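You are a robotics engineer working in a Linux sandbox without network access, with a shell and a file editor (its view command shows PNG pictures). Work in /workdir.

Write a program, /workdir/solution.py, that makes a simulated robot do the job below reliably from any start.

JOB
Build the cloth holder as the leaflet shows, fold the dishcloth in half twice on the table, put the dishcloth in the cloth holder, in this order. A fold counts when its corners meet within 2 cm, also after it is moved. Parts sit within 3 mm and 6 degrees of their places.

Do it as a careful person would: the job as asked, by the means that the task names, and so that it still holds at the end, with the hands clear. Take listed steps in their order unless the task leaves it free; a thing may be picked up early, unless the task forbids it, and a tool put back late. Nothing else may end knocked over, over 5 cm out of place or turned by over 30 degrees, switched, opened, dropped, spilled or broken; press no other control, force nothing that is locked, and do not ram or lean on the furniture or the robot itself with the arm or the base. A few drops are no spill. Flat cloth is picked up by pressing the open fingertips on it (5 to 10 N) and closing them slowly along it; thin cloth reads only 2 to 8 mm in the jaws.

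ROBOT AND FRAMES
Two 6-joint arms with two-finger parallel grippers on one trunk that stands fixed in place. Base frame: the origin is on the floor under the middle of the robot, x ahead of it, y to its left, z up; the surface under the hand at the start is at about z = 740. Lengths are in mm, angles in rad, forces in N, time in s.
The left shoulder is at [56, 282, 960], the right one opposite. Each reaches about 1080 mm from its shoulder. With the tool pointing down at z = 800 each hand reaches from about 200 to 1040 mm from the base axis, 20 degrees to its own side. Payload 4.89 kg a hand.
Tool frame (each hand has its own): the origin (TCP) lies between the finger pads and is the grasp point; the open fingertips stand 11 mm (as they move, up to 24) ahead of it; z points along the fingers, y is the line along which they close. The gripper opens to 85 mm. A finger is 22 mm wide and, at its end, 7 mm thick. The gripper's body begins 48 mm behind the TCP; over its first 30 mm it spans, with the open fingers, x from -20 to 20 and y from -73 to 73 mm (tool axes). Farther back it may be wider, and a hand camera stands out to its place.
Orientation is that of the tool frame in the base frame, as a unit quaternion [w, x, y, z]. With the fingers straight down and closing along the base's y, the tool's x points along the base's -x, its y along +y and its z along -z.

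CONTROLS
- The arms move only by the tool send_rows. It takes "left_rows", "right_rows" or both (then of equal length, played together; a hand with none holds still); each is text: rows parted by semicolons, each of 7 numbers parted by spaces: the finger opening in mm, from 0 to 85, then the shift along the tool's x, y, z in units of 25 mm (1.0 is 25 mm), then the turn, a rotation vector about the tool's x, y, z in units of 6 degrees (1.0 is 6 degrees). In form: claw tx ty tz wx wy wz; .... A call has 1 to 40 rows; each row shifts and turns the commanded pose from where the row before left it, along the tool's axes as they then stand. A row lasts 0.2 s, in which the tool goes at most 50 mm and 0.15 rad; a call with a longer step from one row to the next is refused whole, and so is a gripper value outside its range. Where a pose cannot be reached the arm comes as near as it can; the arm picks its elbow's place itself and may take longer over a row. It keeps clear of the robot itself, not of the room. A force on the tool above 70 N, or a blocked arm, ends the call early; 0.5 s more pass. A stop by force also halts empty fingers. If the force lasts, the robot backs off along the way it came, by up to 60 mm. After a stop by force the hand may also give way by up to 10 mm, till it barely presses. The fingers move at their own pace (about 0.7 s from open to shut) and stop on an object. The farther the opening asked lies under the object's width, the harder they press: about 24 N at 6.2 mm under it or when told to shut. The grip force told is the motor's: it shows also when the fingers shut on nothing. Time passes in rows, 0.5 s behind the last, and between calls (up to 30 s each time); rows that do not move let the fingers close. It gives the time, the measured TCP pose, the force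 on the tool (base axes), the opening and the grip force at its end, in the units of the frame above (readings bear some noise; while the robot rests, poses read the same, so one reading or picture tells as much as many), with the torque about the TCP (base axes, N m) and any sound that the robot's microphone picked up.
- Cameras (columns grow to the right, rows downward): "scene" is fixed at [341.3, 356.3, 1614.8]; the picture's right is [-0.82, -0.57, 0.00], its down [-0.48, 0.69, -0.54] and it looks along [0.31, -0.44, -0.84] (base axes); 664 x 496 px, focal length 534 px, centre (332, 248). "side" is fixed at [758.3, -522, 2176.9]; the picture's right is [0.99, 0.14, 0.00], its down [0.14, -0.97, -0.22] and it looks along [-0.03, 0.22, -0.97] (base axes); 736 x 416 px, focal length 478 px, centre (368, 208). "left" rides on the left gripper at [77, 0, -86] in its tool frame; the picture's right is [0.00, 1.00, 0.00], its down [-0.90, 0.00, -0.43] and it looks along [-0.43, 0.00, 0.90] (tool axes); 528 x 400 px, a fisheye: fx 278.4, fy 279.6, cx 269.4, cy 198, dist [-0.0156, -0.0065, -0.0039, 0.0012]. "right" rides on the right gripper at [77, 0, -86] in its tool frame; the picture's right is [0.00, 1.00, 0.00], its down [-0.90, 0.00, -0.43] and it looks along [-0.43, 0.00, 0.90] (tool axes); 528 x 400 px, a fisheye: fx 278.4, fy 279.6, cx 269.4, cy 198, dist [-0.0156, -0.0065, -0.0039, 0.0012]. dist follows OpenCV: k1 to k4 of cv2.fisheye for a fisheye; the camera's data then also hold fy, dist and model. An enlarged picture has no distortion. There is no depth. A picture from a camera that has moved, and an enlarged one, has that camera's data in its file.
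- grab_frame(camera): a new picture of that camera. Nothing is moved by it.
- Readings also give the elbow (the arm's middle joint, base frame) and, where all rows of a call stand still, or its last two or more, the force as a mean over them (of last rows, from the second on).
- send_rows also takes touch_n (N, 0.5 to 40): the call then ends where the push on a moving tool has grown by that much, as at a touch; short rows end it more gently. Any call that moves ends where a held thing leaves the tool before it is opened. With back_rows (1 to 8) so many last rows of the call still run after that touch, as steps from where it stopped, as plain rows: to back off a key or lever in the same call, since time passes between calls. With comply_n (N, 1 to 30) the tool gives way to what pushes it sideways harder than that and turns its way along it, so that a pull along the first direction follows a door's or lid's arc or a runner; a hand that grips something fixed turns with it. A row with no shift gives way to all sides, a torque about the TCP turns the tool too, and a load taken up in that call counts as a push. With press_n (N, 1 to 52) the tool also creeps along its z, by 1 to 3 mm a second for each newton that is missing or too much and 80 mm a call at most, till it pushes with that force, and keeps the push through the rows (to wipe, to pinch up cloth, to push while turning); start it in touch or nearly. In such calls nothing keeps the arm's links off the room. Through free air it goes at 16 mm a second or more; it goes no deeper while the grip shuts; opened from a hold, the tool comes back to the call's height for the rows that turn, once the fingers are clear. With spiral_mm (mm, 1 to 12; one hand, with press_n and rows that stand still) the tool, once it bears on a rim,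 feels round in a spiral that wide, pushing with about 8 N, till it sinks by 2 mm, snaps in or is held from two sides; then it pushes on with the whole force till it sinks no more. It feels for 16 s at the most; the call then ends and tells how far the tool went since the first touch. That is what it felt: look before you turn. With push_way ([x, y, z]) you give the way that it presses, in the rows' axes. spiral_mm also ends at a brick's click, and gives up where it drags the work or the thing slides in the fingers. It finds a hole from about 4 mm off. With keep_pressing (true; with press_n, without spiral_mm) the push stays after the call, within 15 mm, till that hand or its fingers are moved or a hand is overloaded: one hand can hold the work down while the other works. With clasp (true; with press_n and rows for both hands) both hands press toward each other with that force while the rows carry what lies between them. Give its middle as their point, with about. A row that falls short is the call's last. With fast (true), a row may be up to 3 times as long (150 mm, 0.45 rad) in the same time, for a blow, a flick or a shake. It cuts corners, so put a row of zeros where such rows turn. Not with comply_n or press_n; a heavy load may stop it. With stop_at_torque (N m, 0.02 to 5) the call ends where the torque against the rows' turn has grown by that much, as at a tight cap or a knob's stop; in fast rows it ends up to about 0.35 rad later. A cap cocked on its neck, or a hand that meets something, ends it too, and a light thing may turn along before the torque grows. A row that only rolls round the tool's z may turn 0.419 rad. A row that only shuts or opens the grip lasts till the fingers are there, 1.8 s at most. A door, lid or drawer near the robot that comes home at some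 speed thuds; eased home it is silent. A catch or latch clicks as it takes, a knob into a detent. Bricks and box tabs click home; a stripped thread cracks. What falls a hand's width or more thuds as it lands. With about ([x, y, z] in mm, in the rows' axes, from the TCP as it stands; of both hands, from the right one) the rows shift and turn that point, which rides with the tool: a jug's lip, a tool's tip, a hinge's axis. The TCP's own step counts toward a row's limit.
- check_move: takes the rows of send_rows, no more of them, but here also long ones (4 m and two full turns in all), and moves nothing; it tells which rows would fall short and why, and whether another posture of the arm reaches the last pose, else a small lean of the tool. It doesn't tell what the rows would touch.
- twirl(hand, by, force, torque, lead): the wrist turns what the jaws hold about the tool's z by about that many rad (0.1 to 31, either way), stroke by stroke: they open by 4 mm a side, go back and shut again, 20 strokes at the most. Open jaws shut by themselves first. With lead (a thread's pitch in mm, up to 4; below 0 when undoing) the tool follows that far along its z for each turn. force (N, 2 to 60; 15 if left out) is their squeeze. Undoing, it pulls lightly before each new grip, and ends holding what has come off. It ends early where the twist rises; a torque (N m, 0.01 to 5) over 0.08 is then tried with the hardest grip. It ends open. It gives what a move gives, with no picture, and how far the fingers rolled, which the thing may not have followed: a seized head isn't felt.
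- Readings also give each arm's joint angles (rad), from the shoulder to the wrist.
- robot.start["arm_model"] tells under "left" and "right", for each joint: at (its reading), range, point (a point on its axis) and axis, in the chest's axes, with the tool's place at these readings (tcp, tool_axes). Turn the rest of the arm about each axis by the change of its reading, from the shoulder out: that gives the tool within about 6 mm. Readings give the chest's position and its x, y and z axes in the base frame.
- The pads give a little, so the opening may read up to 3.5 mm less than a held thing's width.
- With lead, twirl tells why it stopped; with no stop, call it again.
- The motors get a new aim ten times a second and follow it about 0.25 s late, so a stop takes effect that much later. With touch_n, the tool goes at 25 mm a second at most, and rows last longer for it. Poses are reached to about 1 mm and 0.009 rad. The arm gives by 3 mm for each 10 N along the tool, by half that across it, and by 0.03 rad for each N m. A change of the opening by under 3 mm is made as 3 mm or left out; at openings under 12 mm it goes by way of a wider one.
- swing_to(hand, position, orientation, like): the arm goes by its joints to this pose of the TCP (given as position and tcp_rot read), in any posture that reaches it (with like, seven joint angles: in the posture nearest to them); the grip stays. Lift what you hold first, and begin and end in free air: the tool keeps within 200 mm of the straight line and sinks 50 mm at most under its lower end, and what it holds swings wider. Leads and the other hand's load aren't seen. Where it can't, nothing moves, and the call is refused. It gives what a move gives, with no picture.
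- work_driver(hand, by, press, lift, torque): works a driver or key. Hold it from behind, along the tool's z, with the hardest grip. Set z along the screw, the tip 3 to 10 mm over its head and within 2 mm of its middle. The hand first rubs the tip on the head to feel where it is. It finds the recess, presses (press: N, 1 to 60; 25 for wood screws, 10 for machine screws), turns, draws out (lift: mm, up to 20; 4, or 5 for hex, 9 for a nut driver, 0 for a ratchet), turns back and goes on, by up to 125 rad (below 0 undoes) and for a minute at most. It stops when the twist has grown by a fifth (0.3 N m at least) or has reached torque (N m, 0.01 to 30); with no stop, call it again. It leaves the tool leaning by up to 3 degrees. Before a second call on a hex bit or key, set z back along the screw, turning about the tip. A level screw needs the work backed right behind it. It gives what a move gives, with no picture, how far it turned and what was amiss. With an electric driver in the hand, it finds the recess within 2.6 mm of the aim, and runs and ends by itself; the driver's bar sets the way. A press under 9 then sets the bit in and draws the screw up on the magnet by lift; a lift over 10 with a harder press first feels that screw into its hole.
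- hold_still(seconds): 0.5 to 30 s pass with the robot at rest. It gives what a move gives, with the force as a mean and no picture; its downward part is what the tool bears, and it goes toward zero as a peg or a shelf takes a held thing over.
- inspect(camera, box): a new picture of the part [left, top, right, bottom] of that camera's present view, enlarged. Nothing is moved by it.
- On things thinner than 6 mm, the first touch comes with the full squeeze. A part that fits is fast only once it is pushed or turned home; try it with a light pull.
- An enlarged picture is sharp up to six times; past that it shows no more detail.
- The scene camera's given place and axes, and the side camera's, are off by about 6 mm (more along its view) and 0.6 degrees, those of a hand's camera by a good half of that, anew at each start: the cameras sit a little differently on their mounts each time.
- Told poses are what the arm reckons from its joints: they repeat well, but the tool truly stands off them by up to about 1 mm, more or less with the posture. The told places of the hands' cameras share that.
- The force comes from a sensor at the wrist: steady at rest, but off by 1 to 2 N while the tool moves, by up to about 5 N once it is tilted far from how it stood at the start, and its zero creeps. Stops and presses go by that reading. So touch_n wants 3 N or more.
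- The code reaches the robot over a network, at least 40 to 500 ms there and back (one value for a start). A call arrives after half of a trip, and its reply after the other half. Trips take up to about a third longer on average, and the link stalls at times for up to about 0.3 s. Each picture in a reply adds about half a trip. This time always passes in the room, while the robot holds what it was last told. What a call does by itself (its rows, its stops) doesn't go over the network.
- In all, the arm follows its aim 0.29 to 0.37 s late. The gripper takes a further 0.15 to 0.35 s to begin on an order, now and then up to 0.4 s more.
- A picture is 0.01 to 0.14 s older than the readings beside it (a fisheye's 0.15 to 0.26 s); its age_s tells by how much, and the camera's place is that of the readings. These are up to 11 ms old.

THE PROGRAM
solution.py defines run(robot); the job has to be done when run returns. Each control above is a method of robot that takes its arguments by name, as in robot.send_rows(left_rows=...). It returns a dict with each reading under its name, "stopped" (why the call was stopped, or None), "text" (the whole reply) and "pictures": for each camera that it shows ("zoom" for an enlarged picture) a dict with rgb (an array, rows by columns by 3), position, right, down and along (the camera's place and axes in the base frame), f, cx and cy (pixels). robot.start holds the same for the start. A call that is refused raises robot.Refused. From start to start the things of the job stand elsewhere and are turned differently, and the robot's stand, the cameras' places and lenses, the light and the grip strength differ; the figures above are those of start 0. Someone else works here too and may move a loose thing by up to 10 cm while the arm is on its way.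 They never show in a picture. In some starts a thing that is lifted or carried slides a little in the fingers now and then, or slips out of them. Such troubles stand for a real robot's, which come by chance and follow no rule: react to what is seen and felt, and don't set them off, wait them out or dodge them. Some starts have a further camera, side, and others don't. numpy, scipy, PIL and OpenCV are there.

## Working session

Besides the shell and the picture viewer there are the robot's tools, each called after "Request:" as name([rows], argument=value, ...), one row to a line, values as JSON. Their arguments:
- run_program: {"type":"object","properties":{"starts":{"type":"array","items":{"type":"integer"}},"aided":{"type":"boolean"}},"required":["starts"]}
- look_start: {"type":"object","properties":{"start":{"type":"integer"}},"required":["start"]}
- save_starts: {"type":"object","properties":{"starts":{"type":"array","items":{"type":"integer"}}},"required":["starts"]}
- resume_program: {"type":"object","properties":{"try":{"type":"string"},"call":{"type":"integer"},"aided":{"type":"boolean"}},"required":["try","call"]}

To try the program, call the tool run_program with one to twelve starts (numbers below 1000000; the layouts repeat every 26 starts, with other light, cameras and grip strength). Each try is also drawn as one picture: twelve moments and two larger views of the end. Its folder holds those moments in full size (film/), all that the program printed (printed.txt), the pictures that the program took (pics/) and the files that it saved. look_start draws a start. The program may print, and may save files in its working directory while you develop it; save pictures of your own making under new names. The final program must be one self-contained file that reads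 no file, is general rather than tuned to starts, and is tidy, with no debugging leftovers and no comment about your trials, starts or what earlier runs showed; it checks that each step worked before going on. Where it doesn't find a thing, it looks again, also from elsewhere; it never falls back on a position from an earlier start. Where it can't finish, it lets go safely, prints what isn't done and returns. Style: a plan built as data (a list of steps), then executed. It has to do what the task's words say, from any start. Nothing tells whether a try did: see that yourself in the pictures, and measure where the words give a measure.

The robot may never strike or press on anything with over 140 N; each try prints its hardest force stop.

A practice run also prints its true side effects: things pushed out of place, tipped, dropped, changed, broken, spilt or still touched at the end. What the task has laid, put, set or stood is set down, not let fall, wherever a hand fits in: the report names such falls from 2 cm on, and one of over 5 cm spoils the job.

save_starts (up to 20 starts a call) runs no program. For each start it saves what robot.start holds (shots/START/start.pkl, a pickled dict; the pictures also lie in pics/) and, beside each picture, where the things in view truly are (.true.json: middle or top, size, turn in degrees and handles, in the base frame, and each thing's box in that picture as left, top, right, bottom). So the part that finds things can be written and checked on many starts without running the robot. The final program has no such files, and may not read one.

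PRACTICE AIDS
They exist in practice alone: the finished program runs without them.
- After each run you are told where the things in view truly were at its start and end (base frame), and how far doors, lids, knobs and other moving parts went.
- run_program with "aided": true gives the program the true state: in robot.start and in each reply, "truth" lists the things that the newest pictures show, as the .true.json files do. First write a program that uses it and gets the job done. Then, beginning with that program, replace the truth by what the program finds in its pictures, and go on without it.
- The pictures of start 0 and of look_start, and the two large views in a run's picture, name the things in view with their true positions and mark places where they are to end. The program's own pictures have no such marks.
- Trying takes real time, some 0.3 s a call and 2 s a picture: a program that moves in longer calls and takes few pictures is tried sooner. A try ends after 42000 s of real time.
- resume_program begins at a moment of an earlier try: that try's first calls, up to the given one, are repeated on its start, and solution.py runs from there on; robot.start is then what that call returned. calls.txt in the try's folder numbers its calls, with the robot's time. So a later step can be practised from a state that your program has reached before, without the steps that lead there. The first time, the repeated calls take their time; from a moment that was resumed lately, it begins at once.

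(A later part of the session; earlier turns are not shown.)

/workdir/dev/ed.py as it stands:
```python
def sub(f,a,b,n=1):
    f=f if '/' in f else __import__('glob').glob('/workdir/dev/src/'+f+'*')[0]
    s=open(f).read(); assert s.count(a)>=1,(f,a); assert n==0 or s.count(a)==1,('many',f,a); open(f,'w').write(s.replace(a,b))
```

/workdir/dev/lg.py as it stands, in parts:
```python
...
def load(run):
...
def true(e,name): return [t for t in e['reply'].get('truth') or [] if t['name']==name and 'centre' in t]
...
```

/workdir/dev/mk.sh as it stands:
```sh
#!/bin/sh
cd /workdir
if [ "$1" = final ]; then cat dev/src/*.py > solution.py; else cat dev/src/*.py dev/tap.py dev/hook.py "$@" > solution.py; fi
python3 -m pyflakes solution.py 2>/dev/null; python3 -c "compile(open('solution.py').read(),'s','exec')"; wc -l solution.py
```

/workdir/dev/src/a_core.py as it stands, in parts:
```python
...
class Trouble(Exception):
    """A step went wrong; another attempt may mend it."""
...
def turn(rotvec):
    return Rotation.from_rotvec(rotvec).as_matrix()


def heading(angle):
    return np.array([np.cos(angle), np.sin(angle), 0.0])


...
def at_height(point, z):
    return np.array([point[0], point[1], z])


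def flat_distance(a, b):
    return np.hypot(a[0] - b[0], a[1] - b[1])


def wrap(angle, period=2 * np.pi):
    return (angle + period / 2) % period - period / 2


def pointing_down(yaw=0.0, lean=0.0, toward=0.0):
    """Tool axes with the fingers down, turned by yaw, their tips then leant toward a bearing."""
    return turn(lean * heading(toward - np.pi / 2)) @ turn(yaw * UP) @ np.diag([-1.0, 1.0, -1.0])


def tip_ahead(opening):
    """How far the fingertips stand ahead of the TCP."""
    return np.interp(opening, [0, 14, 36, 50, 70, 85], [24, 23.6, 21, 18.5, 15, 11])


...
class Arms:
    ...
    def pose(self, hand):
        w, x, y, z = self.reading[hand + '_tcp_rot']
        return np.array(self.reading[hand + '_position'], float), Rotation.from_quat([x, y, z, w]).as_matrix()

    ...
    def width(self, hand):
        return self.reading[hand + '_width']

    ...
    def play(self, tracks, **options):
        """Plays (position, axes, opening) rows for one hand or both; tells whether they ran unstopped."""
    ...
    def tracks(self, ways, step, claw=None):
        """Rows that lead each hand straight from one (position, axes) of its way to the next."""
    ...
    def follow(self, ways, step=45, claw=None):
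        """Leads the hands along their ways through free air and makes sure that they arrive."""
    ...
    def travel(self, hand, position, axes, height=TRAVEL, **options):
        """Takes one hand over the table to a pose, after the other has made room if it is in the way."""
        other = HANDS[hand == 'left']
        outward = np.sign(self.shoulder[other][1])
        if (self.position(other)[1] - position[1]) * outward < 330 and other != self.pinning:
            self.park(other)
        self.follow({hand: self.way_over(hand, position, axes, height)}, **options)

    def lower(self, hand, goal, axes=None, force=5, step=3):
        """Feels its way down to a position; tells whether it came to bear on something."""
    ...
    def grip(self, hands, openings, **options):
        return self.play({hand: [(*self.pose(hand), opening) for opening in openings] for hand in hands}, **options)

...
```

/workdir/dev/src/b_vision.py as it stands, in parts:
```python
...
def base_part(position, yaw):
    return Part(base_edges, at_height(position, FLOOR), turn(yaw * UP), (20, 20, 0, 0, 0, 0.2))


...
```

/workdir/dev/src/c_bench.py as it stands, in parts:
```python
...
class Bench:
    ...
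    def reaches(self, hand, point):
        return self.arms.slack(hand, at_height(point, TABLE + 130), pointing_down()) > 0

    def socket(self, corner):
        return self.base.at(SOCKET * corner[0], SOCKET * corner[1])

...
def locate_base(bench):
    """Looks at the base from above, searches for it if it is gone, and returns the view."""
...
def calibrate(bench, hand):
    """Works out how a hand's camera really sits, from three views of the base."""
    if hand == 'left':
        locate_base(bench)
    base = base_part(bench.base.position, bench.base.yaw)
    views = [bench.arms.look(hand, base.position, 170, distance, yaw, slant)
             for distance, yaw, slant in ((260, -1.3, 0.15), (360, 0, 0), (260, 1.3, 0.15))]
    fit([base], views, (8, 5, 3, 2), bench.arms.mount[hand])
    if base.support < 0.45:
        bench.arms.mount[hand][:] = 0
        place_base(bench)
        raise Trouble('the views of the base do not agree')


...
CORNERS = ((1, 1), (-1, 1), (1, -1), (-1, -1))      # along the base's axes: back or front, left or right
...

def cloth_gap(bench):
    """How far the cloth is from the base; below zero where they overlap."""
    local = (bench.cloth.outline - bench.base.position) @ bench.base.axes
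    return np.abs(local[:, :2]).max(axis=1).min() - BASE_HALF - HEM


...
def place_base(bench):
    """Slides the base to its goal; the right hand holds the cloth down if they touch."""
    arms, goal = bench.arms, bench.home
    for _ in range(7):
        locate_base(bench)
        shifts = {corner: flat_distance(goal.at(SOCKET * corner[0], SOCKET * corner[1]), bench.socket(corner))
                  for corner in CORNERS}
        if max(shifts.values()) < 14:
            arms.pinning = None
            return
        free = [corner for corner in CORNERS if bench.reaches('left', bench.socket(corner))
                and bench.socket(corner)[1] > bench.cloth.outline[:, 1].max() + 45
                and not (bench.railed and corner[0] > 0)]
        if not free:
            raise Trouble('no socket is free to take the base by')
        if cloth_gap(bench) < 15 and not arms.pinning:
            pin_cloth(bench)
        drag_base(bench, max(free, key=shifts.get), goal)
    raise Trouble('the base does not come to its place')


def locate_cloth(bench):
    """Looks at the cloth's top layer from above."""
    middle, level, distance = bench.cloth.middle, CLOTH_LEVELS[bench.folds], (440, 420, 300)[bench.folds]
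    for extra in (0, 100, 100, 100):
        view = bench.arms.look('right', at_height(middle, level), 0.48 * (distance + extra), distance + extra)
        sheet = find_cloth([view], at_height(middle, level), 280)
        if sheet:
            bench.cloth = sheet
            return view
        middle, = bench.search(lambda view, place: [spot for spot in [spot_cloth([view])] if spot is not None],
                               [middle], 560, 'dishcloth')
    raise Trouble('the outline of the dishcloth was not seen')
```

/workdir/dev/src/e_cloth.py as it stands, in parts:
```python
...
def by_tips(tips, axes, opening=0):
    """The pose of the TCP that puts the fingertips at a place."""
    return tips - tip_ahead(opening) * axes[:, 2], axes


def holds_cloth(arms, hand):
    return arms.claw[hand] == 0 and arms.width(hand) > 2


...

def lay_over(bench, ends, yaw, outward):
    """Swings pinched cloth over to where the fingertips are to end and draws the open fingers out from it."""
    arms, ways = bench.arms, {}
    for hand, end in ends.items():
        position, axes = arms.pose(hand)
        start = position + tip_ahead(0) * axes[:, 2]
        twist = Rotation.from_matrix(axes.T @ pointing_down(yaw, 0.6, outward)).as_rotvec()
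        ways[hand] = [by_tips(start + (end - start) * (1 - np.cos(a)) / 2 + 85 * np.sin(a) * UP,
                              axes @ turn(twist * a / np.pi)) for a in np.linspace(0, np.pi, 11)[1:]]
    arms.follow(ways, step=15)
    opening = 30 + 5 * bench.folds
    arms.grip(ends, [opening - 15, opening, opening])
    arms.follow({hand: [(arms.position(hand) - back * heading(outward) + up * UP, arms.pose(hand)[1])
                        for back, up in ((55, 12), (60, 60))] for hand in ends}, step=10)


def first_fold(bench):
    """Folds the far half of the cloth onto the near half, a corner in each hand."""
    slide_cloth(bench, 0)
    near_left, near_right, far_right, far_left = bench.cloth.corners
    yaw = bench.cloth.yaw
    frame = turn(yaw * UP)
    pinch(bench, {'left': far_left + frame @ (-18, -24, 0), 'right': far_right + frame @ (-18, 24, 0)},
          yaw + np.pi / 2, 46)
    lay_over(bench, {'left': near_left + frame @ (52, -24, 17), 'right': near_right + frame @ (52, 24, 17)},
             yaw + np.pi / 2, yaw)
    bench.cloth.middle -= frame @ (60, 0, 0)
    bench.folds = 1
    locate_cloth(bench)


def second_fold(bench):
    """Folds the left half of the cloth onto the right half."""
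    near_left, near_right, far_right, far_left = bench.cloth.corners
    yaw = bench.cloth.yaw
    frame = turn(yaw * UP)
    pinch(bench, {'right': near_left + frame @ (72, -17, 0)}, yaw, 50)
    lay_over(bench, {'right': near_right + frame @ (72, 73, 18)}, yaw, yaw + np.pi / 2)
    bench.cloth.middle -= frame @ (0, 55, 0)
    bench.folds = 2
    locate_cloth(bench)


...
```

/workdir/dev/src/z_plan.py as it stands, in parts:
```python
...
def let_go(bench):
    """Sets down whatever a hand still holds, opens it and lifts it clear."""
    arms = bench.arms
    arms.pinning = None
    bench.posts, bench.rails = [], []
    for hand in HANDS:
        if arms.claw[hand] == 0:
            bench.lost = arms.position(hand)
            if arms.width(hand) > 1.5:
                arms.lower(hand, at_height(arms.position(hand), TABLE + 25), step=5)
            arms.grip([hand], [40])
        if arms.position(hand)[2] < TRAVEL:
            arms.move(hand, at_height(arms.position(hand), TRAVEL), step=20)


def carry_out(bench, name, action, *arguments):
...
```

Request:
run_program(starts=[40,44], aided=true)

```text
start 40: the program ran to its end; ended at 35 s after 20 calls; force stops 0; side effects: none; picture: runs/023_start40/film.png
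truly, at the start (base frame, mm): cloth holder middle [607.0, 98.0, 754.0], turned -84.0 degrees; corner post middle [555.0, -405.0, 784.0], turned -90.0 degrees; corner post middle [615.0, -405.0, 784.0], turned -90.0 degrees; corner post middle [675.0, -405.0, 784.0], turned -90.0 degrees; corner post middle [735.0, -405.0, 784.0], turned -90.0 degrees; holder rail middle [635.0, -653.0, 752.0], turned -114.0 degrees; holder rail middle [645.0, -520.0, 757.0], turned -90.0 degrees; holder rail middle [645.0, -465.0, 757.0], turned -90.0 degrees; dishcloth middle [655.0, -179.0, 743.0], its own corners [[502.0, -25.0, 757.0], [497.0, -321.0, 745.0], [800.0, -332.0, 743.0], [803.0, -30.0, 743.0]], 100% lying open; table top [845.0, -190.0, 740.0], turned 90.0 degrees; cloth holder top [607.0, 98.0, 754.0], turned -84.0 degrees; rail board middle [645.0, -490.0, 750.0], turned -90.0 degrees; cloth holder leaflet middle [977.0, -221.0, 873.0], turned -69.0 degrees
truly, at the end (base frame, mm): cloth holder middle [569.0, 114.0, 754.0], turned -73.0 degrees; corner post middle [555.0, -405.0, 784.0], turned -90.0 degrees; corner post middle [615.0, -405.0, 784.0], turned -90.0 degrees; corner post middle [675.0, -405.0, 784.0], turned -90.0 degrees; corner post middle [735.0, -405.0, 784.0], turned -90.0 degrees; holder rail middle [635.0, -653.0, 752.0], turned -114.0 degrees; holder rail middle [645.0, -520.0, 757.0], turned -90.0 degrees; holder rail middle [645.0, -465.0, 757.0], turned -90.0 degrees; dishcloth middle [645.0, -172.0, 744.0], its own corners [[489.0, -28.0, 757.0], [490.0, -308.0, 745.0], [793.0, -322.0, 743.0], [781.0, -20.0, 743.0]], 98% lying open; table top [845.0, -190.0, 740.0], turned 90.0 degrees; cloth holder top [569.0, 114.0, 754.0],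 turned -73.0 degrees; red t-shirt middle [745.0, 516.0, 742.0], its own corners (two of the hem, then the upper outer ends) [[578.0, 285.0, 742.0], [911.0, 285.0, 742.0], [997.0, 631.0, 743.0], [493.0, 631.0, 743.0]], the middle of its top edge [745.0, 719.0, 742.0], 100% lying open; rail board middle [645.0, -490.0, 750.0], turned -90.0 degrees; cloth holder leaflet middle [977.0, -221.0, 873.0], turned -69.0 degrees
start corner [502. -25. 757.] local [-117.3 -111.4    3. ] [607.0, 98.0, 754.0] -84.0 0 F [0.0, 0.0, 0.0] 85.1 None
grip corner [502. -26. 758.] local [-117.4 -112.3    4. ] [607.0, 98.0, 754.0] -84.0 0 F [1.2, -0.7, 0.2] 22.7 None
[0, 15, 0] corner [499. -13. 757.] local [-117.  -109.2    3. ] [606.0, 106.0, 754.0] -85.0 0 F [2.4, -14.2, 0.0] 22.7 None
[0, 15, 20] corner [498.  -6. 757.] local [-117.  -109.2   -6. ] [605.0, 113.0, 763.0] -85.0 4 F [3.5, -14.1, -6.4] 23.0 None
[-30, 15, 20] corner [496. -15. 758.] local [-116.3 -110.8    4. ] [589.0, 116.0, 754.0] -79.0 0 F [-0.2, -1.1, -0.4] 0.0 stopped in row 4 (left hand): the held thing left the tool; the commanded pose is now the measured one
[30, 15, 20] corner [496. -15. 758.] local [-116.3 -110.8    4. ] [589.0, 116.0, 754.0] -79.0 0 F [-0.7, -0.3, -0.2] 0.0 None
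[0, 15, 0] corner [496. -15. 758.] local [-116.3 -110.8    4. ] [589.0, 116.0, 754.0] -79.0 0 F [0.4, -0.5, 0.2] 0.0 None
[-30, 15, 0] corner [491. -24. 757.] local [-117.1 -112.5    3. ] [575.0, 115.0, 754.0] -75.0 0 F [3.2, 0.7, 1.9] 0.0 None
[-45, 15, 0] corner [489. -28. 759.] local [-118.  -112.4    5. ] [569.0, 114.0, 754.0] -73.0 0 F [1.1, 1.4, 0.7] 0.0 None
[0, 15, 0] corner [489. -28. 758.] local [-118.  -112.4    4. ] [569.0, 114.0, 754.0] -73.0 0 F [-0.3, -0.2, 0.4] 0.0 None
[30, 15, 0] corner [489. -28. 758.] local [-118.  -112.4    4. ] [569.0, 114.0, 754.0] -73.0 0 F [0.1, -0.5, -0.1] 0.0 None
[55, 15, 0] corner [489. -28. 758.] local [-118.  -112.4    4. ] [569.0, 114.0, 754.0] -73.0 0 F [0.0, -0.4, -0.2] 0.0 None
[0, 15, 0] corner [489. -28. 758.] local [-118.  -112.4    4. ] [569.0, 114.0, 754.0] -73.0 0 F [0.7, -0.1, 0.0] 0.0 None
[0, 30, 0] corner [489. -28. 758.] local [-118.  -112.4    4. ] [569.0, 114.0, 754.0] -73.0 0 F [0.5, -0.3, -0.2] 0.0 None
[0, 42, 0] corner [489. -28. 758.] local [-118.  -112.4    4. ] [569.0, 114.0, 754.0] -73.0 0 F [0.1, -0.4, 0.3] 0.0 None
[0, 55, 0] corner [489. -28. 758.] local [-118.  -112.4    4. ] [569.0, 114.0, 754.0] -73.0 0 F [0.4, -0.8, -0.2] 0.0 None
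end corner [489. -28. 757.] local [-118.  -112.4    3. ] [569.0, 114.0, 754.0] -73.0 0 F [0.3, -0.8, -0.4] 52.5 None

start 44: the program ran to its end; ended at 38 s after 20 calls; force stops 0; side effects: none; picture: runs/023_start44/film.png
truly, at the start (base frame, mm): cloth holder middle [639.0, 103.0, 755.0], turned -107.0 degrees; corner post middle [555.0, -405.0, 784.0], turned -90.0 degrees; corner post middle [615.0, -405.0, 784.0], turned -90.0 degrees; corner post middle [675.0, -405.0, 784.0], turned -90.0 degrees; corner post middle [735.0, -405.0, 784.0], turned -90.0 degrees; holder rail middle [634.0, -672.0, 747.0], turned -57.0 degrees; holder rail middle [645.0, -520.0, 757.0], turned -90.0 degrees; holder rail middle [645.0, -465.0, 757.0], turned -90.0 degrees; dishcloth middle [657.0, -180.0, 743.0], its own corners [[506.0, -21.0, 743.0], [499.0, -323.0, 745.0], [801.0, -332.0, 743.0], [804.0, -30.0, 743.0]], 100% lying open; table top [845.0, -190.0, 740.0], turned 90.0 degrees; cloth holder top [639.0, 103.0, 755.0], turned -107.0 degrees; rail board middle [645.0, -490.0, 750.0], turned -90.0 degrees; cloth holder leaflet middle [963.0, -79.0, 873.0], turned -93.0 degrees; red t-shirt middle [745.0, 516.0, 742.0], its own corners (two of the hem, then the upper outer ends) [[578.0, 285.0, 742.0], [911.0, 285.0, 742.0], [997.0, 631.0, 743.0], [493.0, 631.0, 743.0]], the middle of its top edge [745.0, 719.0, 742.0], 100% lying open
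truly, at the end (base frame, mm): cloth holder middle [595.0, 144.0, 755.0], turned -125.0 degrees; corner post middle [555.0, -405.0, 784.0], turned -90.0 degrees; corner post middle [615.0, -405.0, 784.0], turned -90.0 degrees; corner post middle [675.0, -405.0, 784.0], turned -90.0 degrees; corner post middle [735.0, -405.0, 784.0], turned -90.0 degrees; holder rail middle [634.0, -672.0, 747.0], turned -57.0 degrees; holder rail middle [645.0, -520.0, 757.0], turned -90.0 degrees; holder rail middle [645.0, -465.0, 757.0], turned -90.0 degrees; dishcloth middle [645.0, -161.0, 744.0], its own corners [[500.0, -25.0, 743.0], [513.0, -323.0, 745.0], [813.0, -279.0, 743.0], [734.0, 12.0, 743.0]], 93% lying open; table top [845.0, -190.0, 740.0], turned 90.0 degrees; cloth holder top [595.0, 144.0, 755.0], turned -125.0 degrees; red t-shirt middle [745.0, 516.0, 742.0], its own corners (two of the hem, then the upper outer ends) [[581.0, 302.0, 742.0], [911.0, 285.0, 742.0], [997.0, 631.0, 743.0], [493.0, 631.0, 743.0]], the middle of its top edge [745.0, 719.0, 742.0], 100% lying open; cloth holder leaflet middle [963.0, -79.0, 873.0], turned -93.0 degrees; rail board middle [645.0, -490.0, 750.0], turned -90.0 degrees
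start corner [506. -21. 743.] local [ -90.9 -157.5  -12. ] [639.0, 103.0, 755.0] -107.0 1 F [0.0, 0.0, 0.0] 85.3 None
grip corner [506. -21. 743.] local [ -90.9 -157.5  -12. ] [639.0, 103.0, 755.0] -107.0 1 F [0.7, 2.0, 0.4] 22.7 None
[0, 15, 0] corner [506. -21. 743.] local [ -84.2 -171.4  -12. ] [639.0, 116.0, 755.0] -108.0 0 F [-1.2, -2.9, 0.7] 22.7 None
[0, 15, 20] corner [506. -21. 743.] local [ -82.6 -173.   -23. ] [638.0, 118.0, 766.0] -108.0 4 F [0.5, -1.5, -4.6] 22.7 None
[-30, 15, 20] corner [506. -21. 743.] local [ -57.9 -163.   -23. ] [609.0, 118.0, 766.0] -107.0 4 F [0.4, 0.6, -3.6] 22.7 None
[30, 15, 20] corner [511. -20. 743.] local [ -80.1 -177.4  -23. ] [654.0, 112.0, 766.0] -113.0 4 F [-1.3, 0.2, -3.1] 22.7 None
[0, 15, 0] corner [509. -20. 743.] local [ -65.3 -167.5  -13. ] [630.0, 113.0, 756.0] -111.0 1 F [1.6, 0.0, -3.0] 22.7 None
[-30, 15, 0] corner [509. -20. 743.] local [ -40.6 -157.4  -12. ] [601.0, 114.0, 755.0] -110.0 1 F [2.3, -1.0, -0.7] 22.7 None
[-45, 15, 0] corner [509. -20. 743.] local [ -29.  -154.2  -12. ] [589.0, 115.0, 755.0] -110.0 1 F [2.0, 1.3, -0.4] 22.7 None
[0, 15, 0] corner [509. -20. 743.] local [ -43.8 -163.9  -12. ] [618.0, 110.0, 755.0] -115.0 0 F [-4.2, 0.8, 2.6] 22.7 None
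[30, 15, 0] corner [509. -20. 743.] local [ -37.5 -172.   -12. ] [632.0, 106.0, 755.0] -122.0 1 F [-3.2, 0.2, 3.1] 22.0 None
[55, 15, 0] corner [512. -20. 743.] local [ -36.3 -179.7  -12. ] [647.0, 104.0, 755.0] -126.0 1 F [-3.7, 0.9, 1.5] 22.0 None
[0, 15, 0] corner [510. -22. 743.] local [  -6.9 -154.7  -12. ] [600.0, 104.0, 755.0] -123.0 1 F [4.1, 0.8, 0.0] 22.0 None
[0, 30, 0] corner [510. -22. 743.] local [   7.8 -163.6  -12. ] [595.0, 118.0, 755.0] -124.0 1 F [0.1, -5.0, 3.4] 22.0 None
[0, 42, 0] corner [509. -22. 743.] local [  15.6 -175.2  -12. ] [594.0, 132.0, 755.0] -124.0 0 F [-1.4, -2.9, 1.0] 22.0 None
[0, 55, 0] corner [509. -22. 743.] local [  24.8 -185.3  -12. ] [595.0, 144.0, 755.0] -125.0 1 F [-1.3, -2.1, -0.6] 22.0 None
end corner [500. -25. 743.] local [  19.1 -192.9  -12. ] [595.0, 144.0, 755.0] -125.0 1 F [-0.1, -0.2, -0.7] 52.9 None
```

```bash
cd /workdir/dev
python3 - <<'E'
from ed import sub
s=open('src/c_bench.py').read()
a=s.index('def cloth_gap'); b=s.index('def locate_cloth')
s=s[:a]+'''def base_gap(bench, points):
    """How far points are from the base; below zero where they lie over it."""
    return np.abs(((points - bench.base.position) @ bench.base.axes)[:, :2]).max(axis=1) - BASE_HALF


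def pin_cloth(bench):
    """Holds the cloth down with the right hand beside the place where it touches the base, if it does."""
    arms, cloth = bench.arms, bench.cloth
    touching = cloth.outline[base_gap(bench, cloth.outline) < HEM + 12]
    if arms.pinning or not len(touching):
        return
    spots = np.linspace(touching.mean(axis=0), 2 * cloth.middle - touching.mean(axis=0), 60)
    spot = spots[np.argmax(np.minimum(base_gap(bench, spots), 62))]
    arms.travel('right', at_height(spot, TABLE + 45), pointing_down(np.pi / 2), claw=85)
    arms.lower('right', at_height(spot, TABLE + 5))
    if arms.position('right')[2] > FLOOR + tip_ahead(85) - 3:
        raise Trouble('something lies where the dishcloth is to be held')
    arms.grip(['right'], [85] * 4, press_n=25, keep_pressing=True)
    arms.pinning = 'right'


def unpin_cloth(bench):
    if bench.arms.pinning:
        bench.arms.pinning = None
        bench.arms.grip(['right'], [80, 85])
        locate_cloth(bench)


def drag_base(bench, corner, goal):
    """Takes the base by a socket and slides it toward a pose."""
    arms, yaw = bench.arms, wrap(bench.base.yaw, np.pi / 2)
    swing = np.clip(wrap(goal.yaw - bench.base.yaw), -0.8, 0.8)
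    start = bench.socket(corner) + 26.5 * UP
    end = goal.at(SOCKET * corner[0], SOCKET * corner[1], 26.5)
    arms.travel('left', start + 65 * UP, pointing_down(yaw), claw=52)
    if arms.lower('left', start, step=5):
        raise Trouble('something is in the way at the socket')
    arms.grip(['left'], [35, 0])
    if abs(arms.width('left') - 22) < 4 and arms.play(arms.tracks({'left': [(end, pointing_down(yaw + swing))]}, 8)):
        bench.base = goal
    arms.grip(['left'], [52])


def slide_base(bench, goal):
    for _ in range(8):
        locate_base(bench)
        shifts = {corner: flat_distance(goal.at(SOCKET * corner[0], SOCKET * corner[1]), bench.socket(corner))
                  for corner in CORNERS}
        if max(shifts.values()) < 14:
            return unpin_cloth(bench)
        pin_cloth(bench)
        free = [corner for corner in CORNERS if bench.reaches('left', bench.socket(corner))
                and not (bench.arms.pinning and bench.socket(corner)[1] < bench.base.position[1] + 20)]
        if not free:
            raise Trouble('no socket is free to take the base by')
        drag_base(bench, max(free, key=shifts.get), goal)
    raise Trouble('the base does not come to its place')


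def make_room(bench):
    """Slides the base to its place; if the cloth hangs on to it, the base is pulled farther aside first."""
    slide_base(bench, bench.home)
    if base_gap(bench, bench.cloth.outline).min() < HEM + 8:
        slide_base(bench, base_part(bench.home.at(0, 30), 0))
        raise Trouble('the dishcloth hung on to the base')


'''+s[b:]
open('src/c_bench.py','w').write(s)
sub('c_',"        place_base(bench)\n","        make_room(bench)\n")
sub('z_',"place_base","make_room")
sub('z_',"    arms.pinning = None\n","")
sub('z_',"TRAVEL), step=20)\n","TRAVEL), step=20)\n    unpin_cloth(bench)\n")
s=open('src/e_cloth.py').read()
a=s.index('def lay_over'); b=s.index('def first_fold')
s=s[:a]+'''def lay_over(bench, ends, yaw, outward):
    """Swings pinched cloth over to where the fingertips are to end and draws the open fingers out from it."""
    arms, arcs = bench.arms, {}
    for hand, end in ends.items():
        position, axes = arms.pose(hand)
        start = position + tip_ahead(0) * axes[:, 2]
        twist = Rotation.from_matrix(axes.T @ pointing_down(yaw, 0.6, outward)).as_rotvec()
        arcs[hand] = [by_tips(start + (end - start) * (1 - np.cos(a)) / 2 + 85 * np.sin(a) * UP,
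                              axes @ turn(twist * a / np.pi)) for a in np.linspace(0, np.pi, 11)[1:]]
    if not arms.play(arms.tracks(arcs, 15)) or not all(holds_cloth(arms, hand) for hand in ends):
        reached = np.argmin([np.linalg.norm(arms.position('right') - position) for position, _ in arcs['right']])
        arms.follow({hand: way[reached::-1] for hand, way in arcs.items()}, step=15)
        raise Trouble('the dishcloth slipped from the fingers')
    opening = 30 + 5 * bench.folds
    arms.grip(ends, [opening - 15, opening, opening])
    arms.follow({hand: [by_tips(end - back * heading(outward) + up * UP, pointing_down(yaw, 0.35, outward))
                        for back, up in ((55, 12), (58, 60))] for hand, end in ends.items()}, step=10)


'''+s[b:]
open('src/e_cloth.py','w').write(s)
sub('e_',"arms.width(hand) > 2\n","arms.width(hand) > 2.6\n")
sub('e_',"(52, -24, 17)","(51, -30, 17)"); sub('e_',"(52, 24, 17)","(68, 18, 17)")
sub('e_',"(72, 73, 18)","(68, 73, 16)")
E
cd ..; dev/mk.sh
```

```text
1331 solution.py
```

Request:
run_program(starts=[43,2,40,44,29,48], aided=true)

```text
start 43: the program ran to its end; ended at 664 s after 311 calls; force stops 0; side effects: none; picture: runs/024_start43/film.png
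truly, at the start (base frame, mm): cloth holder middle [869.0, 203.0, 754.0], turned -94.0 degrees; corner post middle [712.0, -346.0, 784.0], turned -95.0 degrees; corner post middle [772.0, -352.0, 784.0], turned -95.0 degrees; corner post middle [832.0, -357.0, 784.0], turned -95.0 degrees; corner post middle [891.0, -362.0, 784.0], turned -95.0 degrees; holder rail middle [737.0, -608.0, 753.0], turned -140.0 degrees; holder rail middle [792.0, -469.0, 757.0], turned -95.0 degrees; holder rail middle [796.0, -414.0, 757.0], turned -95.0 degrees; dishcloth middle [806.0, -131.0, 743.0], its own corners [[651.0, 27.0, 743.0], [648.0, -275.0, 745.0], [952.0, -283.0, 743.0], [954.0, 19.0, 743.0]], 100% lying open; table top [995.0, -140.0, 740.0], turned 90.0 degrees; cloth holder top [869.0, 203.0, 754.0], turned -94.0 degrees; rail board middle [794.0, -439.0, 750.0], turned -95.0 degrees
truly, at the end (base frame, mm): cloth holder middle [757.0, 183.0, 754.0], turned -91.0 degrees; corner post middle [863.0, 285.0, 788.0], turned -96.0 degrees; corner post middle [655.0, 289.0, 788.0], turned -95.0 degrees; corner post middle [859.0, 77.0, 788.0], turned -97.0 degrees; corner post middle [651.0, 81.0, 788.0], turned -96.0 degrees; holder rail middle [862.0, 181.0, 815.0], turned 179.0 degrees; holder rail middle [755.0, 79.0, 801.0], turned -91.0 degrees; holder rail middle [759.0, 287.0, 801.0], turned -91.0 degrees; dishcloth middle [740.0, 175.0, 768.0], its own corners [[664.0, 112.0, 774.0], [672.0, 106.0, 757.0], [668.0, 101.0, 762.0], [668.0, 101.0, 768.0]], 27% lying open; table top [995.0, -140.0, 740.0], turned 90.0 degrees; cloth holder top [757.0, 183.0, 754.0], turned -91.0 degrees
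put on the right rail: a move was stopped in row 5 (right hand): the held thing left the tool; the commanded pose is now the measured one
put on the right rail: a move was stopped in row 6 (right hand): the held thing left the tool; the commanded pose is now the measured one
wall 1021

start 2: the program ran to its end; ended at 593 s after 260 calls; force stops 0; side effects: none; picture: runs/024_start2/film.png
truly, at the start (base frame, mm): cloth holder middle [641.0, 167.0, 754.0], turned -88.0 degrees; corner post middle [505.0, -355.0, 784.0], turned -90.0 degrees; corner post middle [565.0, -355.0, 784.0], turned -90.0 degrees; corner post middle [625.0, -355.0, 784.0], turned -90.0 degrees; corner post middle [685.0, -355.0, 784.0], turned -90.0 degrees; holder rail middle [576.0, -589.0, 747.0], turned 81.0 degrees; holder rail middle [595.0, -470.0, 757.0], turned -90.0 degrees; holder rail middle [595.0, -415.0, 757.0], turned -90.0 degrees; dishcloth middle [606.0, -131.0, 743.0], its own corners [[451.0, 28.0, 743.0], [448.0, -274.0, 745.0], [752.0, -283.0, 743.0], [754.0, 19.0, 743.0]], 100% lying open; table top [795.0, -140.0, 740.0], turned 90.0 degrees; cloth holder top [641.0, 167.0, 754.0], turned -88.0 degrees; rail board middle [595.0, -440.0, 750.0], turned -90.0 degrees; cloth holder leaflet middle [924.0, -44.0, 873.0], turned -79.0 degrees
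truly, at the end (base frame, mm): cloth holder middle [555.0, 192.0, 754.0], turned -92.0 degrees; corner post middle [662.0, 293.0, 788.0], turned -90.0 degrees; corner post middle [454.0, 299.0, 788.0], turned -90.0 degrees; corner post middle [657.0, 86.0, 788.0], turned -90.0 degrees; corner post middle [448.0, 91.0, 788.0], turned -90.0 degrees; holder rail middle [659.0, 190.0, 815.0], turned -1.0 degrees; holder rail middle [552.0, 88.0, 801.0], turned -92.0 degrees; holder rail middle [558.0, 296.0, 801.0], turned -92.0 degrees; dishcloth middle [545.0, 184.0, 768.0], its own corners [[471.0, 125.0, 775.0], [473.0, 117.0, 757.0], [473.0, 110.0, 763.0], [469.0, 115.0, 767.0]], 26% lying open; table top [795.0, -140.0, 740.0], turned 90.0 degrees; cloth holder top [555.0, 192.0, 754.0], turned -92.0 degrees; rail board middle [595.0, -440.0, 750.0], turned -90.0 degrees
slide the base clear of the dishcloth: a move was stopped in row 3 (right hand): the held thing left the tool; the commanded pose is now the measured one
wall 1061

start 40: the program ran to its end; ended at 547 s after 248 calls; force stops 0; side effects: none; picture: runs/024_start40/film.png
truly, at the start (base frame, mm): cloth holder middle [607.0, 98.0, 754.0], turned -84.0 degrees; corner post middle [555.0, -405.0, 784.0], turned -90.0 degrees; corner post middle [615.0, -405.0, 784.0], turned -90.0 degrees; corner post middle [675.0, -405.0, 784.0], turned -90.0 degrees; corner post middle [735.0, -405.0, 784.0], turned -90.0 degrees; holder rail middle [635.0, -653.0, 752.0], turned -114.0 degrees; holder rail middle [645.0, -520.0, 757.0], turned -90.0 degrees; holder rail middle [645.0, -465.0, 757.0], turned -90.0 degrees; dishcloth middle [655.0, -179.0, 743.0], its own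 corners [[502.0, -25.0, 757.0], [497.0, -321.0, 745.0], [800.0, -332.0, 743.0], [803.0, -30.0, 743.0]], 100% lying open; table top [845.0, -190.0, 740.0], turned 90.0 degrees; cloth holder top [607.0, 98.0, 754.0], turned -84.0 degrees; rail board middle [645.0, -490.0, 750.0], turned -90.0 degrees; cloth holder leaflet middle [977.0, -221.0, 873.0], turned -69.0 degrees
truly, at the end (base frame, mm): cloth holder middle [600.0, 172.0, 754.0], turned -88.0 degrees; corner post middle [555.0, -405.0, 784.0], turned -90.0 degrees; corner post middle [615.0, -405.0, 784.0], turned -90.0 degrees; corner post middle [675.0, -405.0, 784.0], turned -90.0 degrees; corner post middle [735.0, -405.0, 784.0], turned -90.0 degrees; holder rail middle [635.0, -653.0, 752.0], turned -114.0 degrees; holder rail middle [645.0, -520.0, 757.0], turned -90.0 degrees; holder rail middle [645.0, -465.0, 757.0], turned -90.0 degrees; dishcloth middle [609.0, -117.0, 744.0], its own corners [[486.0, 59.0, 756.0], [445.0, -233.0, 745.0], [744.0, -279.0, 743.0], [742.0, 23.0, 743.0]], 95% lying open; table top [845.0, -190.0, 740.0], turned 90.0 degrees; cloth holder top [600.0, 172.0, 754.0], turned -88.0 degrees; red t-shirt middle [744.0, 518.0, 742.0], its own corners (two of the hem, then the upper outer ends) [[578.0, 293.0, 742.0], [905.0, 285.0, 742.0], [997.0, 631.0, 742.0], [493.0, 631.0, 742.0]], the middle of its top edge [745.0, 719.0, 742.0], 100% lying open; cloth holder leaflet middle [977.0, -221.0, 873.0], turned -69.0 degrees
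slide the base clear of the dishcloth: the base does not come to its place
letting go: a move was stopped in row 4 (right hand): the held thing left the tool; the commanded pose is now the measured one
slide the base clear of the dishcloth: the base does not come to its place
letting go: a move was stopped in row 4 (right hand): the held thing left the tool; the commanded pose is now the measured one
slide the base clear of the dishcloth: a move was stopped in row 3 (right hand): the held thing left the tool; the commanded pose is now the measured one
slide the base clear of the dishcloth: the dishcloth hung on to the base
Not done: slide the base clear of the dishcloth; calibrate the left camera; calibrate the right camera; set the back left post; set the front left post; set the back right post; set the front right post; put on the left rail; put on the right rail; put on the back rail; fold the dishcloth in half; fold it in half again; lay it into the holder
wall 1974

start 44: the program ran to its end; ended at 545 s after 246 calls; force stops 0; side effects: none; picture: runs/024_start44/film.png
truly, at the start (base frame, mm): cloth holder middle [639.0, 103.0, 755.0], turned -107.0 degrees; corner post middle [555.0, -405.0, 784.0], turned -90.0 degrees; corner post middle [615.0, -405.0, 784.0], turned -90.0 degrees; corner post middle [675.0, -405.0, 784.0], turned -90.0 degrees; corner post middle [735.0, -405.0, 784.0], turned -90.0 degrees; holder rail middle [634.0, -672.0, 747.0], turned -57.0 degrees; holder rail middle [645.0, -520.0, 757.0], turned -90.0 degrees; holder rail middle [645.0, -465.0, 757.0], turned -90.0 degrees; dishcloth middle [657.0, -180.0, 743.0], its own corners [[506.0, -21.0, 743.0], [499.0, -323.0, 745.0], [801.0, -332.0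, 743.0], [804.0, -30.0, 743.0]], 100% lying open; table top [845.0, -190.0, 740.0], turned 90.0 degrees; cloth holder top [639.0, 103.0, 755.0], turned -107.0 degrees; rail board middle [645.0, -490.0, 750.0], turned -90.0 degrees; cloth holder leaflet middle [963.0, -79.0, 873.0], turned -93.0 degrees; red t-shirt middle [745.0, 516.0, 742.0], its own corners (two of the hem, then the upper outer ends) [[578.0, 285.0, 742.0], [911.0, 285.0, 742.0], [997.0, 631.0, 743.0], [493.0, 631.0, 743.0]], the middle of its top edge [745.0, 719.0, 742.0], 100% lying open
truly, at the end (base frame, mm): cloth holder middle [602.0, 139.0, 754.0], turned -90.0 degrees; corner post middle [706.0, 242.0, 788.0], turned -90.0 degrees; corner post middle [499.0, 244.0, 788.0], turned -90.0 degrees; corner post middle [705.0, 35.0, 788.0], turned -90.0 degrees; corner post middle [497.0, 36.0, 788.0], turned -90.0 degrees; holder rail middle [706.0, 139.0, 815.0], turned 180.0 degrees; holder rail middle [601.0, 35.0, 801.0], turned -90.0 degrees; holder rail middle [602.0, 243.0, 801.0], turned -90.0 degrees; dishcloth middle [580.0, 131.0, 767.0], its own corners [[506.0, 71.0, 776.0], [509.0, 66.0, 757.0], [508.0, 59.0, 762.0], [507.0, 55.0, 768.0]], 27% lying open; table top [845.0, -190.0, 740.0], turned 90.0 degrees; cloth holder top [602.0, 139.0, 754.0], turned -90.0 degrees; rail board middle [645.0, -490.0, 750.0], turned -90.0 degrees; cloth holder leaflet middle [963.0, -79.0, 873.0], turned -93.0 degrees
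wall 994

start 29: the program ran to its end; ended at 265 s after 122 calls; force stops 0; side effects: none; picture: runs/024_start29/film.png
truly, at the start (base frame, mm): cloth holder middle [562.0, 319.0, 754.0], turned -105.0 degrees; corner post middle [482.0, -218.0, 784.0], turned -88.0 degrees; corner post middle [542.0, -216.0, 784.0], turned -88.0 degrees; corner post middle [602.0, -213.0, 784.0], turned -88.0 degrees; corner post middle [661.0, -211.0, 784.0], turned -88.0 degrees; holder rail middle [578.0, -384.0, 757.0], turned -88.0 degrees; holder rail middle [576.0, -329.0, 757.0], turned -88.0 degrees; holder rail middle [570.0, -259.0, 757.0], turned 86.0 degrees; dishcloth middle [606.0, 19.0, 743.0], its own corners [[451.0, 177.0, 743.0], [448.0, -125.0, 745.0], [752.0, -133.0, 743.0], [754.0, 169.0, 743.0]], 100% lying open; table top [795.0, 10.0, 740.0], turned 90.0 degrees; cloth holder top [562.0, 319.0, 754.0], turned -105.0 degrees; rail board middle [575.0, -299.0, 750.0], turned -88.0 degrees; cloth holder leaflet middle [923.0, 28.0, 873.0], turned -87.0 degrees
truly, at the end (base frame, mm): cloth holder middle [524.0, 322.0, 754.0], turned -89.0 degrees; corner post middle [626.0, 428.0, 788.0], turned -78.0 degrees; corner post middle [542.0, -216.0, 784.0], turned -88.0 degrees; corner post middle [602.0, -213.0, 784.0], turned -88.0 degrees; corner post middle [661.0, -211.0, 784.0], turned -88.0 degrees; holder rail middle [578.0, -384.0, 757.0], turned -88.0 degrees; holder rail middle [576.0, -329.0, 757.0], turned -88.0 degrees; holder rail middle [570.0, -259.0, 757.0], turned 86.0 degrees; dishcloth middle [609.0, 23.0, 744.0], its own corners [[478.0, 188.0, 743.0], [449.0, -113.0, 745.0], [752.0, -127.0, 743.0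], [737.0, 173.0, 743.0]], 96% lying open; table top [795.0, 10.0, 740.0], turned 90.0 degrees; cloth holder top [524.0, 322.0, 754.0], turned -89.0 degrees; red t-shirt middle [695.0, 716.0, 742.0], its own corners (two of the hem, then the upper outer ends) [[528.0, 485.0, 742.0], [861.0, 485.0, 742.0], [947.0, 831.0, 743.0], [443.0, 831.0, 743.0]], the middle of its top edge [695.0, 919.0, 742.0], 100% lying open
set the back left post: no post stands in the socket
set the back left post: the post was not gripped
set the back left post: no post stands in the socket
set the back left post: no post stands in the socket
Not done: set the back left post; set the front left post; set the back right post; set the front right post; put on the left rail; put on the right rail; put on the back rail; fold the dishcloth in half; fold it in half again; lay it into the holder
wall 416

start 48: the program ran to its end; ended at 504 s after 243 calls; force stops 0; side effects: none; picture: runs/024_start48/film.png
truly, at the start (base frame, mm): cloth holder middle [775.0, 301.0, 754.0], turned -87.0 degrees; corner post middle [705.0, -255.0, 784.0], turned -90.0 degrees; corner post middle [765.0, -255.0, 784.0], turned -90.0 degrees; corner post middle [825.0, -255.0, 784.0], turned -90.0 degrees; corner post middle [885.0, -255.0, 784.0], turned -90.0 degrees; holder rail middle [743.0, -509.0, 754.0], turned 173.0 degrees; holder rail middle [795.0, -370.0, 757.0], turned -90.0 degrees; holder rail middle [795.0, -315.0, 757.0], turned -90.0 degrees; dishcloth middle [806.0, -31.0, 743.0], its own corners [[651.0, 128.0, 743.0], [648.0, -174.0, 745.0], [952.0, -183.0, 743.0], [954.0, 119.0, 743.0]], 100% lying open; table top [995.0, -40.0, 740.0], turned 90.0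 degrees; cloth holder top [775.0, 301.0, 754.0], turned -87.0 degrees; rail board middle [795.0, -340.0, 750.0], turned -90.0 degrees
truly, at the end (base frame, mm): cloth holder middle [757.0, 301.0, 754.0], turned -92.0 degrees; corner post middle [863.0, 402.0, 788.0], turned -91.0 degrees; corner post middle [656.0, 408.0, 788.0], turned -90.0 degrees; corner post middle [858.0, 194.0, 788.0], turned -91.0 degrees; corner post middle [650.0, 200.0, 788.0], turned -75.0 degrees; holder rail middle [828.0, 296.0, 761.0], turned -118.0 degrees; holder rail middle [754.0, 197.0, 801.0], turned -92.0 degrees; holder rail middle [759.0, 405.0, 801.0], turned -91.0 degrees; dishcloth middle [806.0, -31.0, 743.0], its own corners [[651.0, 127.0, 743.0], [648.0, -174.0, 745.0], [952.0, -183.0, 743.0], [954.0, 119.0, 743.0]], 100% lying open; table top [995.0, -40.0, 740.0], turned 90.0 degrees; cloth holder top [757.0, 301.0, 754.0], turned -92.0 degrees; red t-shirt middle [895.0, 667.0, 742.0], its own corners (two of the hem, then the upper outer ends) [[728.0, 435.0, 742.0], [1061.0, 435.0, 742.0], [1147.0, 782.0, 743.0], [642.0, 781.0, 743.0]], the middle of its top edge [895.0, 869.0, 742.0], 100% lying open
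put on the left rail: the rail was moved
put on the back rail: the rail is no longer where it was seen
put on the back rail: a move was stopped in row 8 (right hand): the held thing left the tool; the commanded pose is now the measured one
put on the back rail: a move was stopped in row 6 (right hand): the held thing left the tool; the commanded pose is now the measured one
put on the back rail: a move was stopped in row 7 (left hand): the held thing left the tool; the commanded pose is now the measured one
Not done: put on the back rail; fold the dishcloth in half; fold it in half again; lay it into the holder
wall 570
```

```bash
cd /workdir/dev; python3 sm.py 024_start29; python3 lg.py 024_start29 50 122 | sed -e 's/set the back left//' -e "s/{'stopped.*asked.*/TOUCH/" | cut -c1-330 | head -40
```

```text
== 024_start29
:0@0 ththin:1@2 thdish:4@6 lecame:29@186 ricame:38@201 lepost:45@215 end:122@416
holder [(12, [562, 317], -15), (13, [546, 346], -5), (19, [546, 344], -5), (20, [545, 335], -2), (60, [539, 329], -1), (93, [532, 325], -1), (116, [524, 322], 1)]
spirals [(59, 4), (60, 8), (93, 4), (116, 4)] maxF (26, 22)
  find_base              n7 sup 0.53 0.86 err med [-2.2 -2.9  0. ] max [2.9 3.4 0. ]
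  calibrate              n2 sup 0.85 0.86 err med [-0.3  0.2  0. ] max [0.5 0.7 0. ]
  find_standing_posts    n18 sup 0.21 0.78 err med [ 0.1 -0.1 -1.3] max [ 15.3 164.1   9.7]
  check_post             n7 sup 0.58 0.96 err med [0.  0.1 0. ] max [ 5.   0.8 14. ]
  sight_socket           n5 sup 0.05 0.89 err med [-1.   0.6  0. ] max [3.1 8.4 0. ]
52   send 116.9 l[ 480.6 -218.   797.9] w14.1 F[-0.1 -0.2  0.2] | post[482, -218, 784] y-88.0 t1 
53   send 122.3 l[662.5 432.2 838.1] w14.1 F[ 0.2 -0.3 -0.3] | post[664, 432, 824] y-88.0 t1 
55   send 123.7 l[653.4 436.  820.3] w14.1 F[ 0.2 -0.7  0. ] | post[654, 436, 807] y-88.0 t1 
56   send 125.3 l[652.6 435.7 813.9] w14.1 F[-0.5 -0.5  0.2] | post[654, 436, 800] y-88.0 t1 TOUCH
57   send 126.5 l[652.8 435.6 813.9] w14.1 F[-0.3 -0.3  0.2] | post[654, 435, 800] y-88.0 t1 TOUCH
58   send 127.6 l[652.6 435.6 813.8] w14.1 F[ 0.1 -0.4 -0.2] | TOUCH
59   send 130.7 l[651.3 436.  801.7] w14.1 F[-0.2 -0.3  1.9] | post[653, 436, 788] y-88.0 t0 {'stopped': 'stopped in row 3 (left hand): it sank and bears again, or is held from two sides; the commanded pose is now the measured one', 'the left tool went since the first touch': [-1.2, 0.3, -11.9]}
60   send 148.0 l[641.7 432.6 799.8] w13.7 F[ 4.6 -5.5  7.3] | holder[539, 329, 754] y-91.0 t0 post[643, 432, 788] y-77.0 t3 {'the left tool went since the first touch': [-9.9, -3.7, -1.9]}
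61   send 149.8 l[641.7 432.6 799.9] w40.3 F[-0.2 -0.4 -0.2] | post[644, 432, 788] y-78.0 t0 
72   send 165.5 l[648.8 431.3 783.3] w22.9 F[-0.1 -0.7  0.3] | post[644, 431, 788] y-78.0 t0 
73   send 166.6 l[648.8 431.3 783.3] w22.9 F[ 0.2 -0.5  0.9] | TOUCH
74   send 167.7 l[648.8 431.3 783.3] w22.9 F[ 0.4 -0.7  0.4] | TOUCH
75   send 168.8 l[648.8 431.3 783.3] w22.9 F[ 0.2 -0.5  1. ] | TOUCH
85   send 185.1 l[664.9 435.  835. ] w13.7 F[-0.4 -0.1 -0.3] | post[664, 435, 830] y-78.0 t0 
87   send 187.9 l[ 576.1  336.7 1044.5] w13.7 F[-0.1 -0.4 -0.3] | post[575, 337, 1039] y-78.0 t0 
89   send 191.0 l[657.4 431.4 836.1] w13.7 F[-0.2 -0.5  0. ] | post[657, 431, 831] y-78.0 t0 
90   insp None  | post[656, 431, 831] y-78.0 t0 
91   send 192.6 l[643.7 431.2 819. ] w13.7 F[-0.3 -0.2  0. ] | post[642, 431, 814] y-78.0 t0 
92   send 194.8 l[643.3 431.3 804.9] w13.7 F[ 1.1 -0.3  1.4] | holder[538, 329, 754] y-91.0 t0 post[642, 431, 800] y-78.0 t0 TOUCH
93   send 213.4 l[637.8 428.2 791.9] w13.7 F[ 5.3 -4.5  8.5] | holder[532, 325, 754] y-91.0 t0 post[637, 428, 788] y-78.0 t0 {'the left tool went since the first touch': [-5.4, -3.4, -0.9]}
106   send 232.5 l[655.9 431.5 835.3] w13.7 F[-0.1 -0.4  0. ] | post[654, 431, 829] y-78.0 t0 
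108   send 235.3 l[ 568.8  329.  1044.9] w13.7 F[ 0.   0.  -0.2] | post[567, 329, 1039] y-78.0 t1 
110   send 238.5 l[650.5 427.2 834.1] w13.7 F[ 0.2 -0.2  0. ] | post[649, 427, 828] y-78.0 t0 
111   insp None  | post[648, 427, 828] y-78.0 t0 
112   send 239.9 l[636.8 427.5 821.3] w13.7 F[ 0.3 -0.4  0.4] | post[635, 427, 815] y-78.0 t0 
113   send 242.3 l[637.9 427.7 805.7] w13.7 F[1.  0.4 0.3] | post[636, 427, 800] y-78.0 t0 TOUCH
114   send 243.6 l[637.7 428.  805.3] w13.7 F[ 0.1 -0.4 -0.3] | holder[532, 325, 754] y-90.0 t0 post[636, 428, 800] y-78.0 t0 TOUCH
115   send 244.7 l[637.7 427.3 805.4] w13.7 F[ 0.5 -0.2 -0.1] | holder[531, 325, 754] y-90.0 t0 TOUCH
116   send 257.5 l[628.4 428.6 793.7] w13.7 F[ -0.3 -10.4  10.2] | holder[524, 322, 754] y-89.0 t0 post[626, 428, 788] y-78.0 t1 {'the left tool went since the first touch': [-9.1, 0.8, -0.3]}
117   send 259.3 l[628.3 428.7 793.8] w40.3 F[ 0.1 -0.5  0.2] | post[626, 428, 788] y-78.0 t0 
```

```bash
cd /workdir/dev; python3 - <<'E'
from lg import *
for run in ('024_start48','024_start43'):
    C=[e for e in load(run) if e['name']!='note']
    for i,e in enumerate(C):
        if 'left the tool' in (e['reply'].get('stopped') or ''):
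            h='left' if 'left hand' in e['reply']['stopped'] else 'right'
            for f in C[i-1:i+1]:
                r=f['reply']; p=np.array(r[h+'_position']); t=min(true(f,'holder rail'),key=lambda t:np.linalg.norm(t['centre']-p))
                print(run,f['n'],r['time_s'],h,p,'w',r[h+'_width'],r[h+'_finger_force'],t['centre'],t['yaw'],t['tilt'],[v for k,v in r.items() if 'sound' in k or 'hear' in k])
E
```

```text
024_start48 205 422.0 right [ 739.1 -529.7  770.6] w 14.0 27.3 [741.0, -509.0, 754.0] 173.0 3 []
024_start48 206 424.2 right [ 735.  -361.5  814.6] w 0.0 22.2 [739.0, -414.0, 757.0] 175.0 0 []
024_start48 216 444.4 right [ 736.4 -433.6  775.3] w 14.0 26.9 [738.0, -414.0, 757.0] 175.0 0 []
024_start48 217 446.2 right [ 733.5 -320.8  814.5] w 0.0 21.4 [737.0, -378.0, 757.0] 175.0 0 []Traceback (most recent call last):
  File "<stdin>", line 8, in <module>
KeyError: 'left_position'
```

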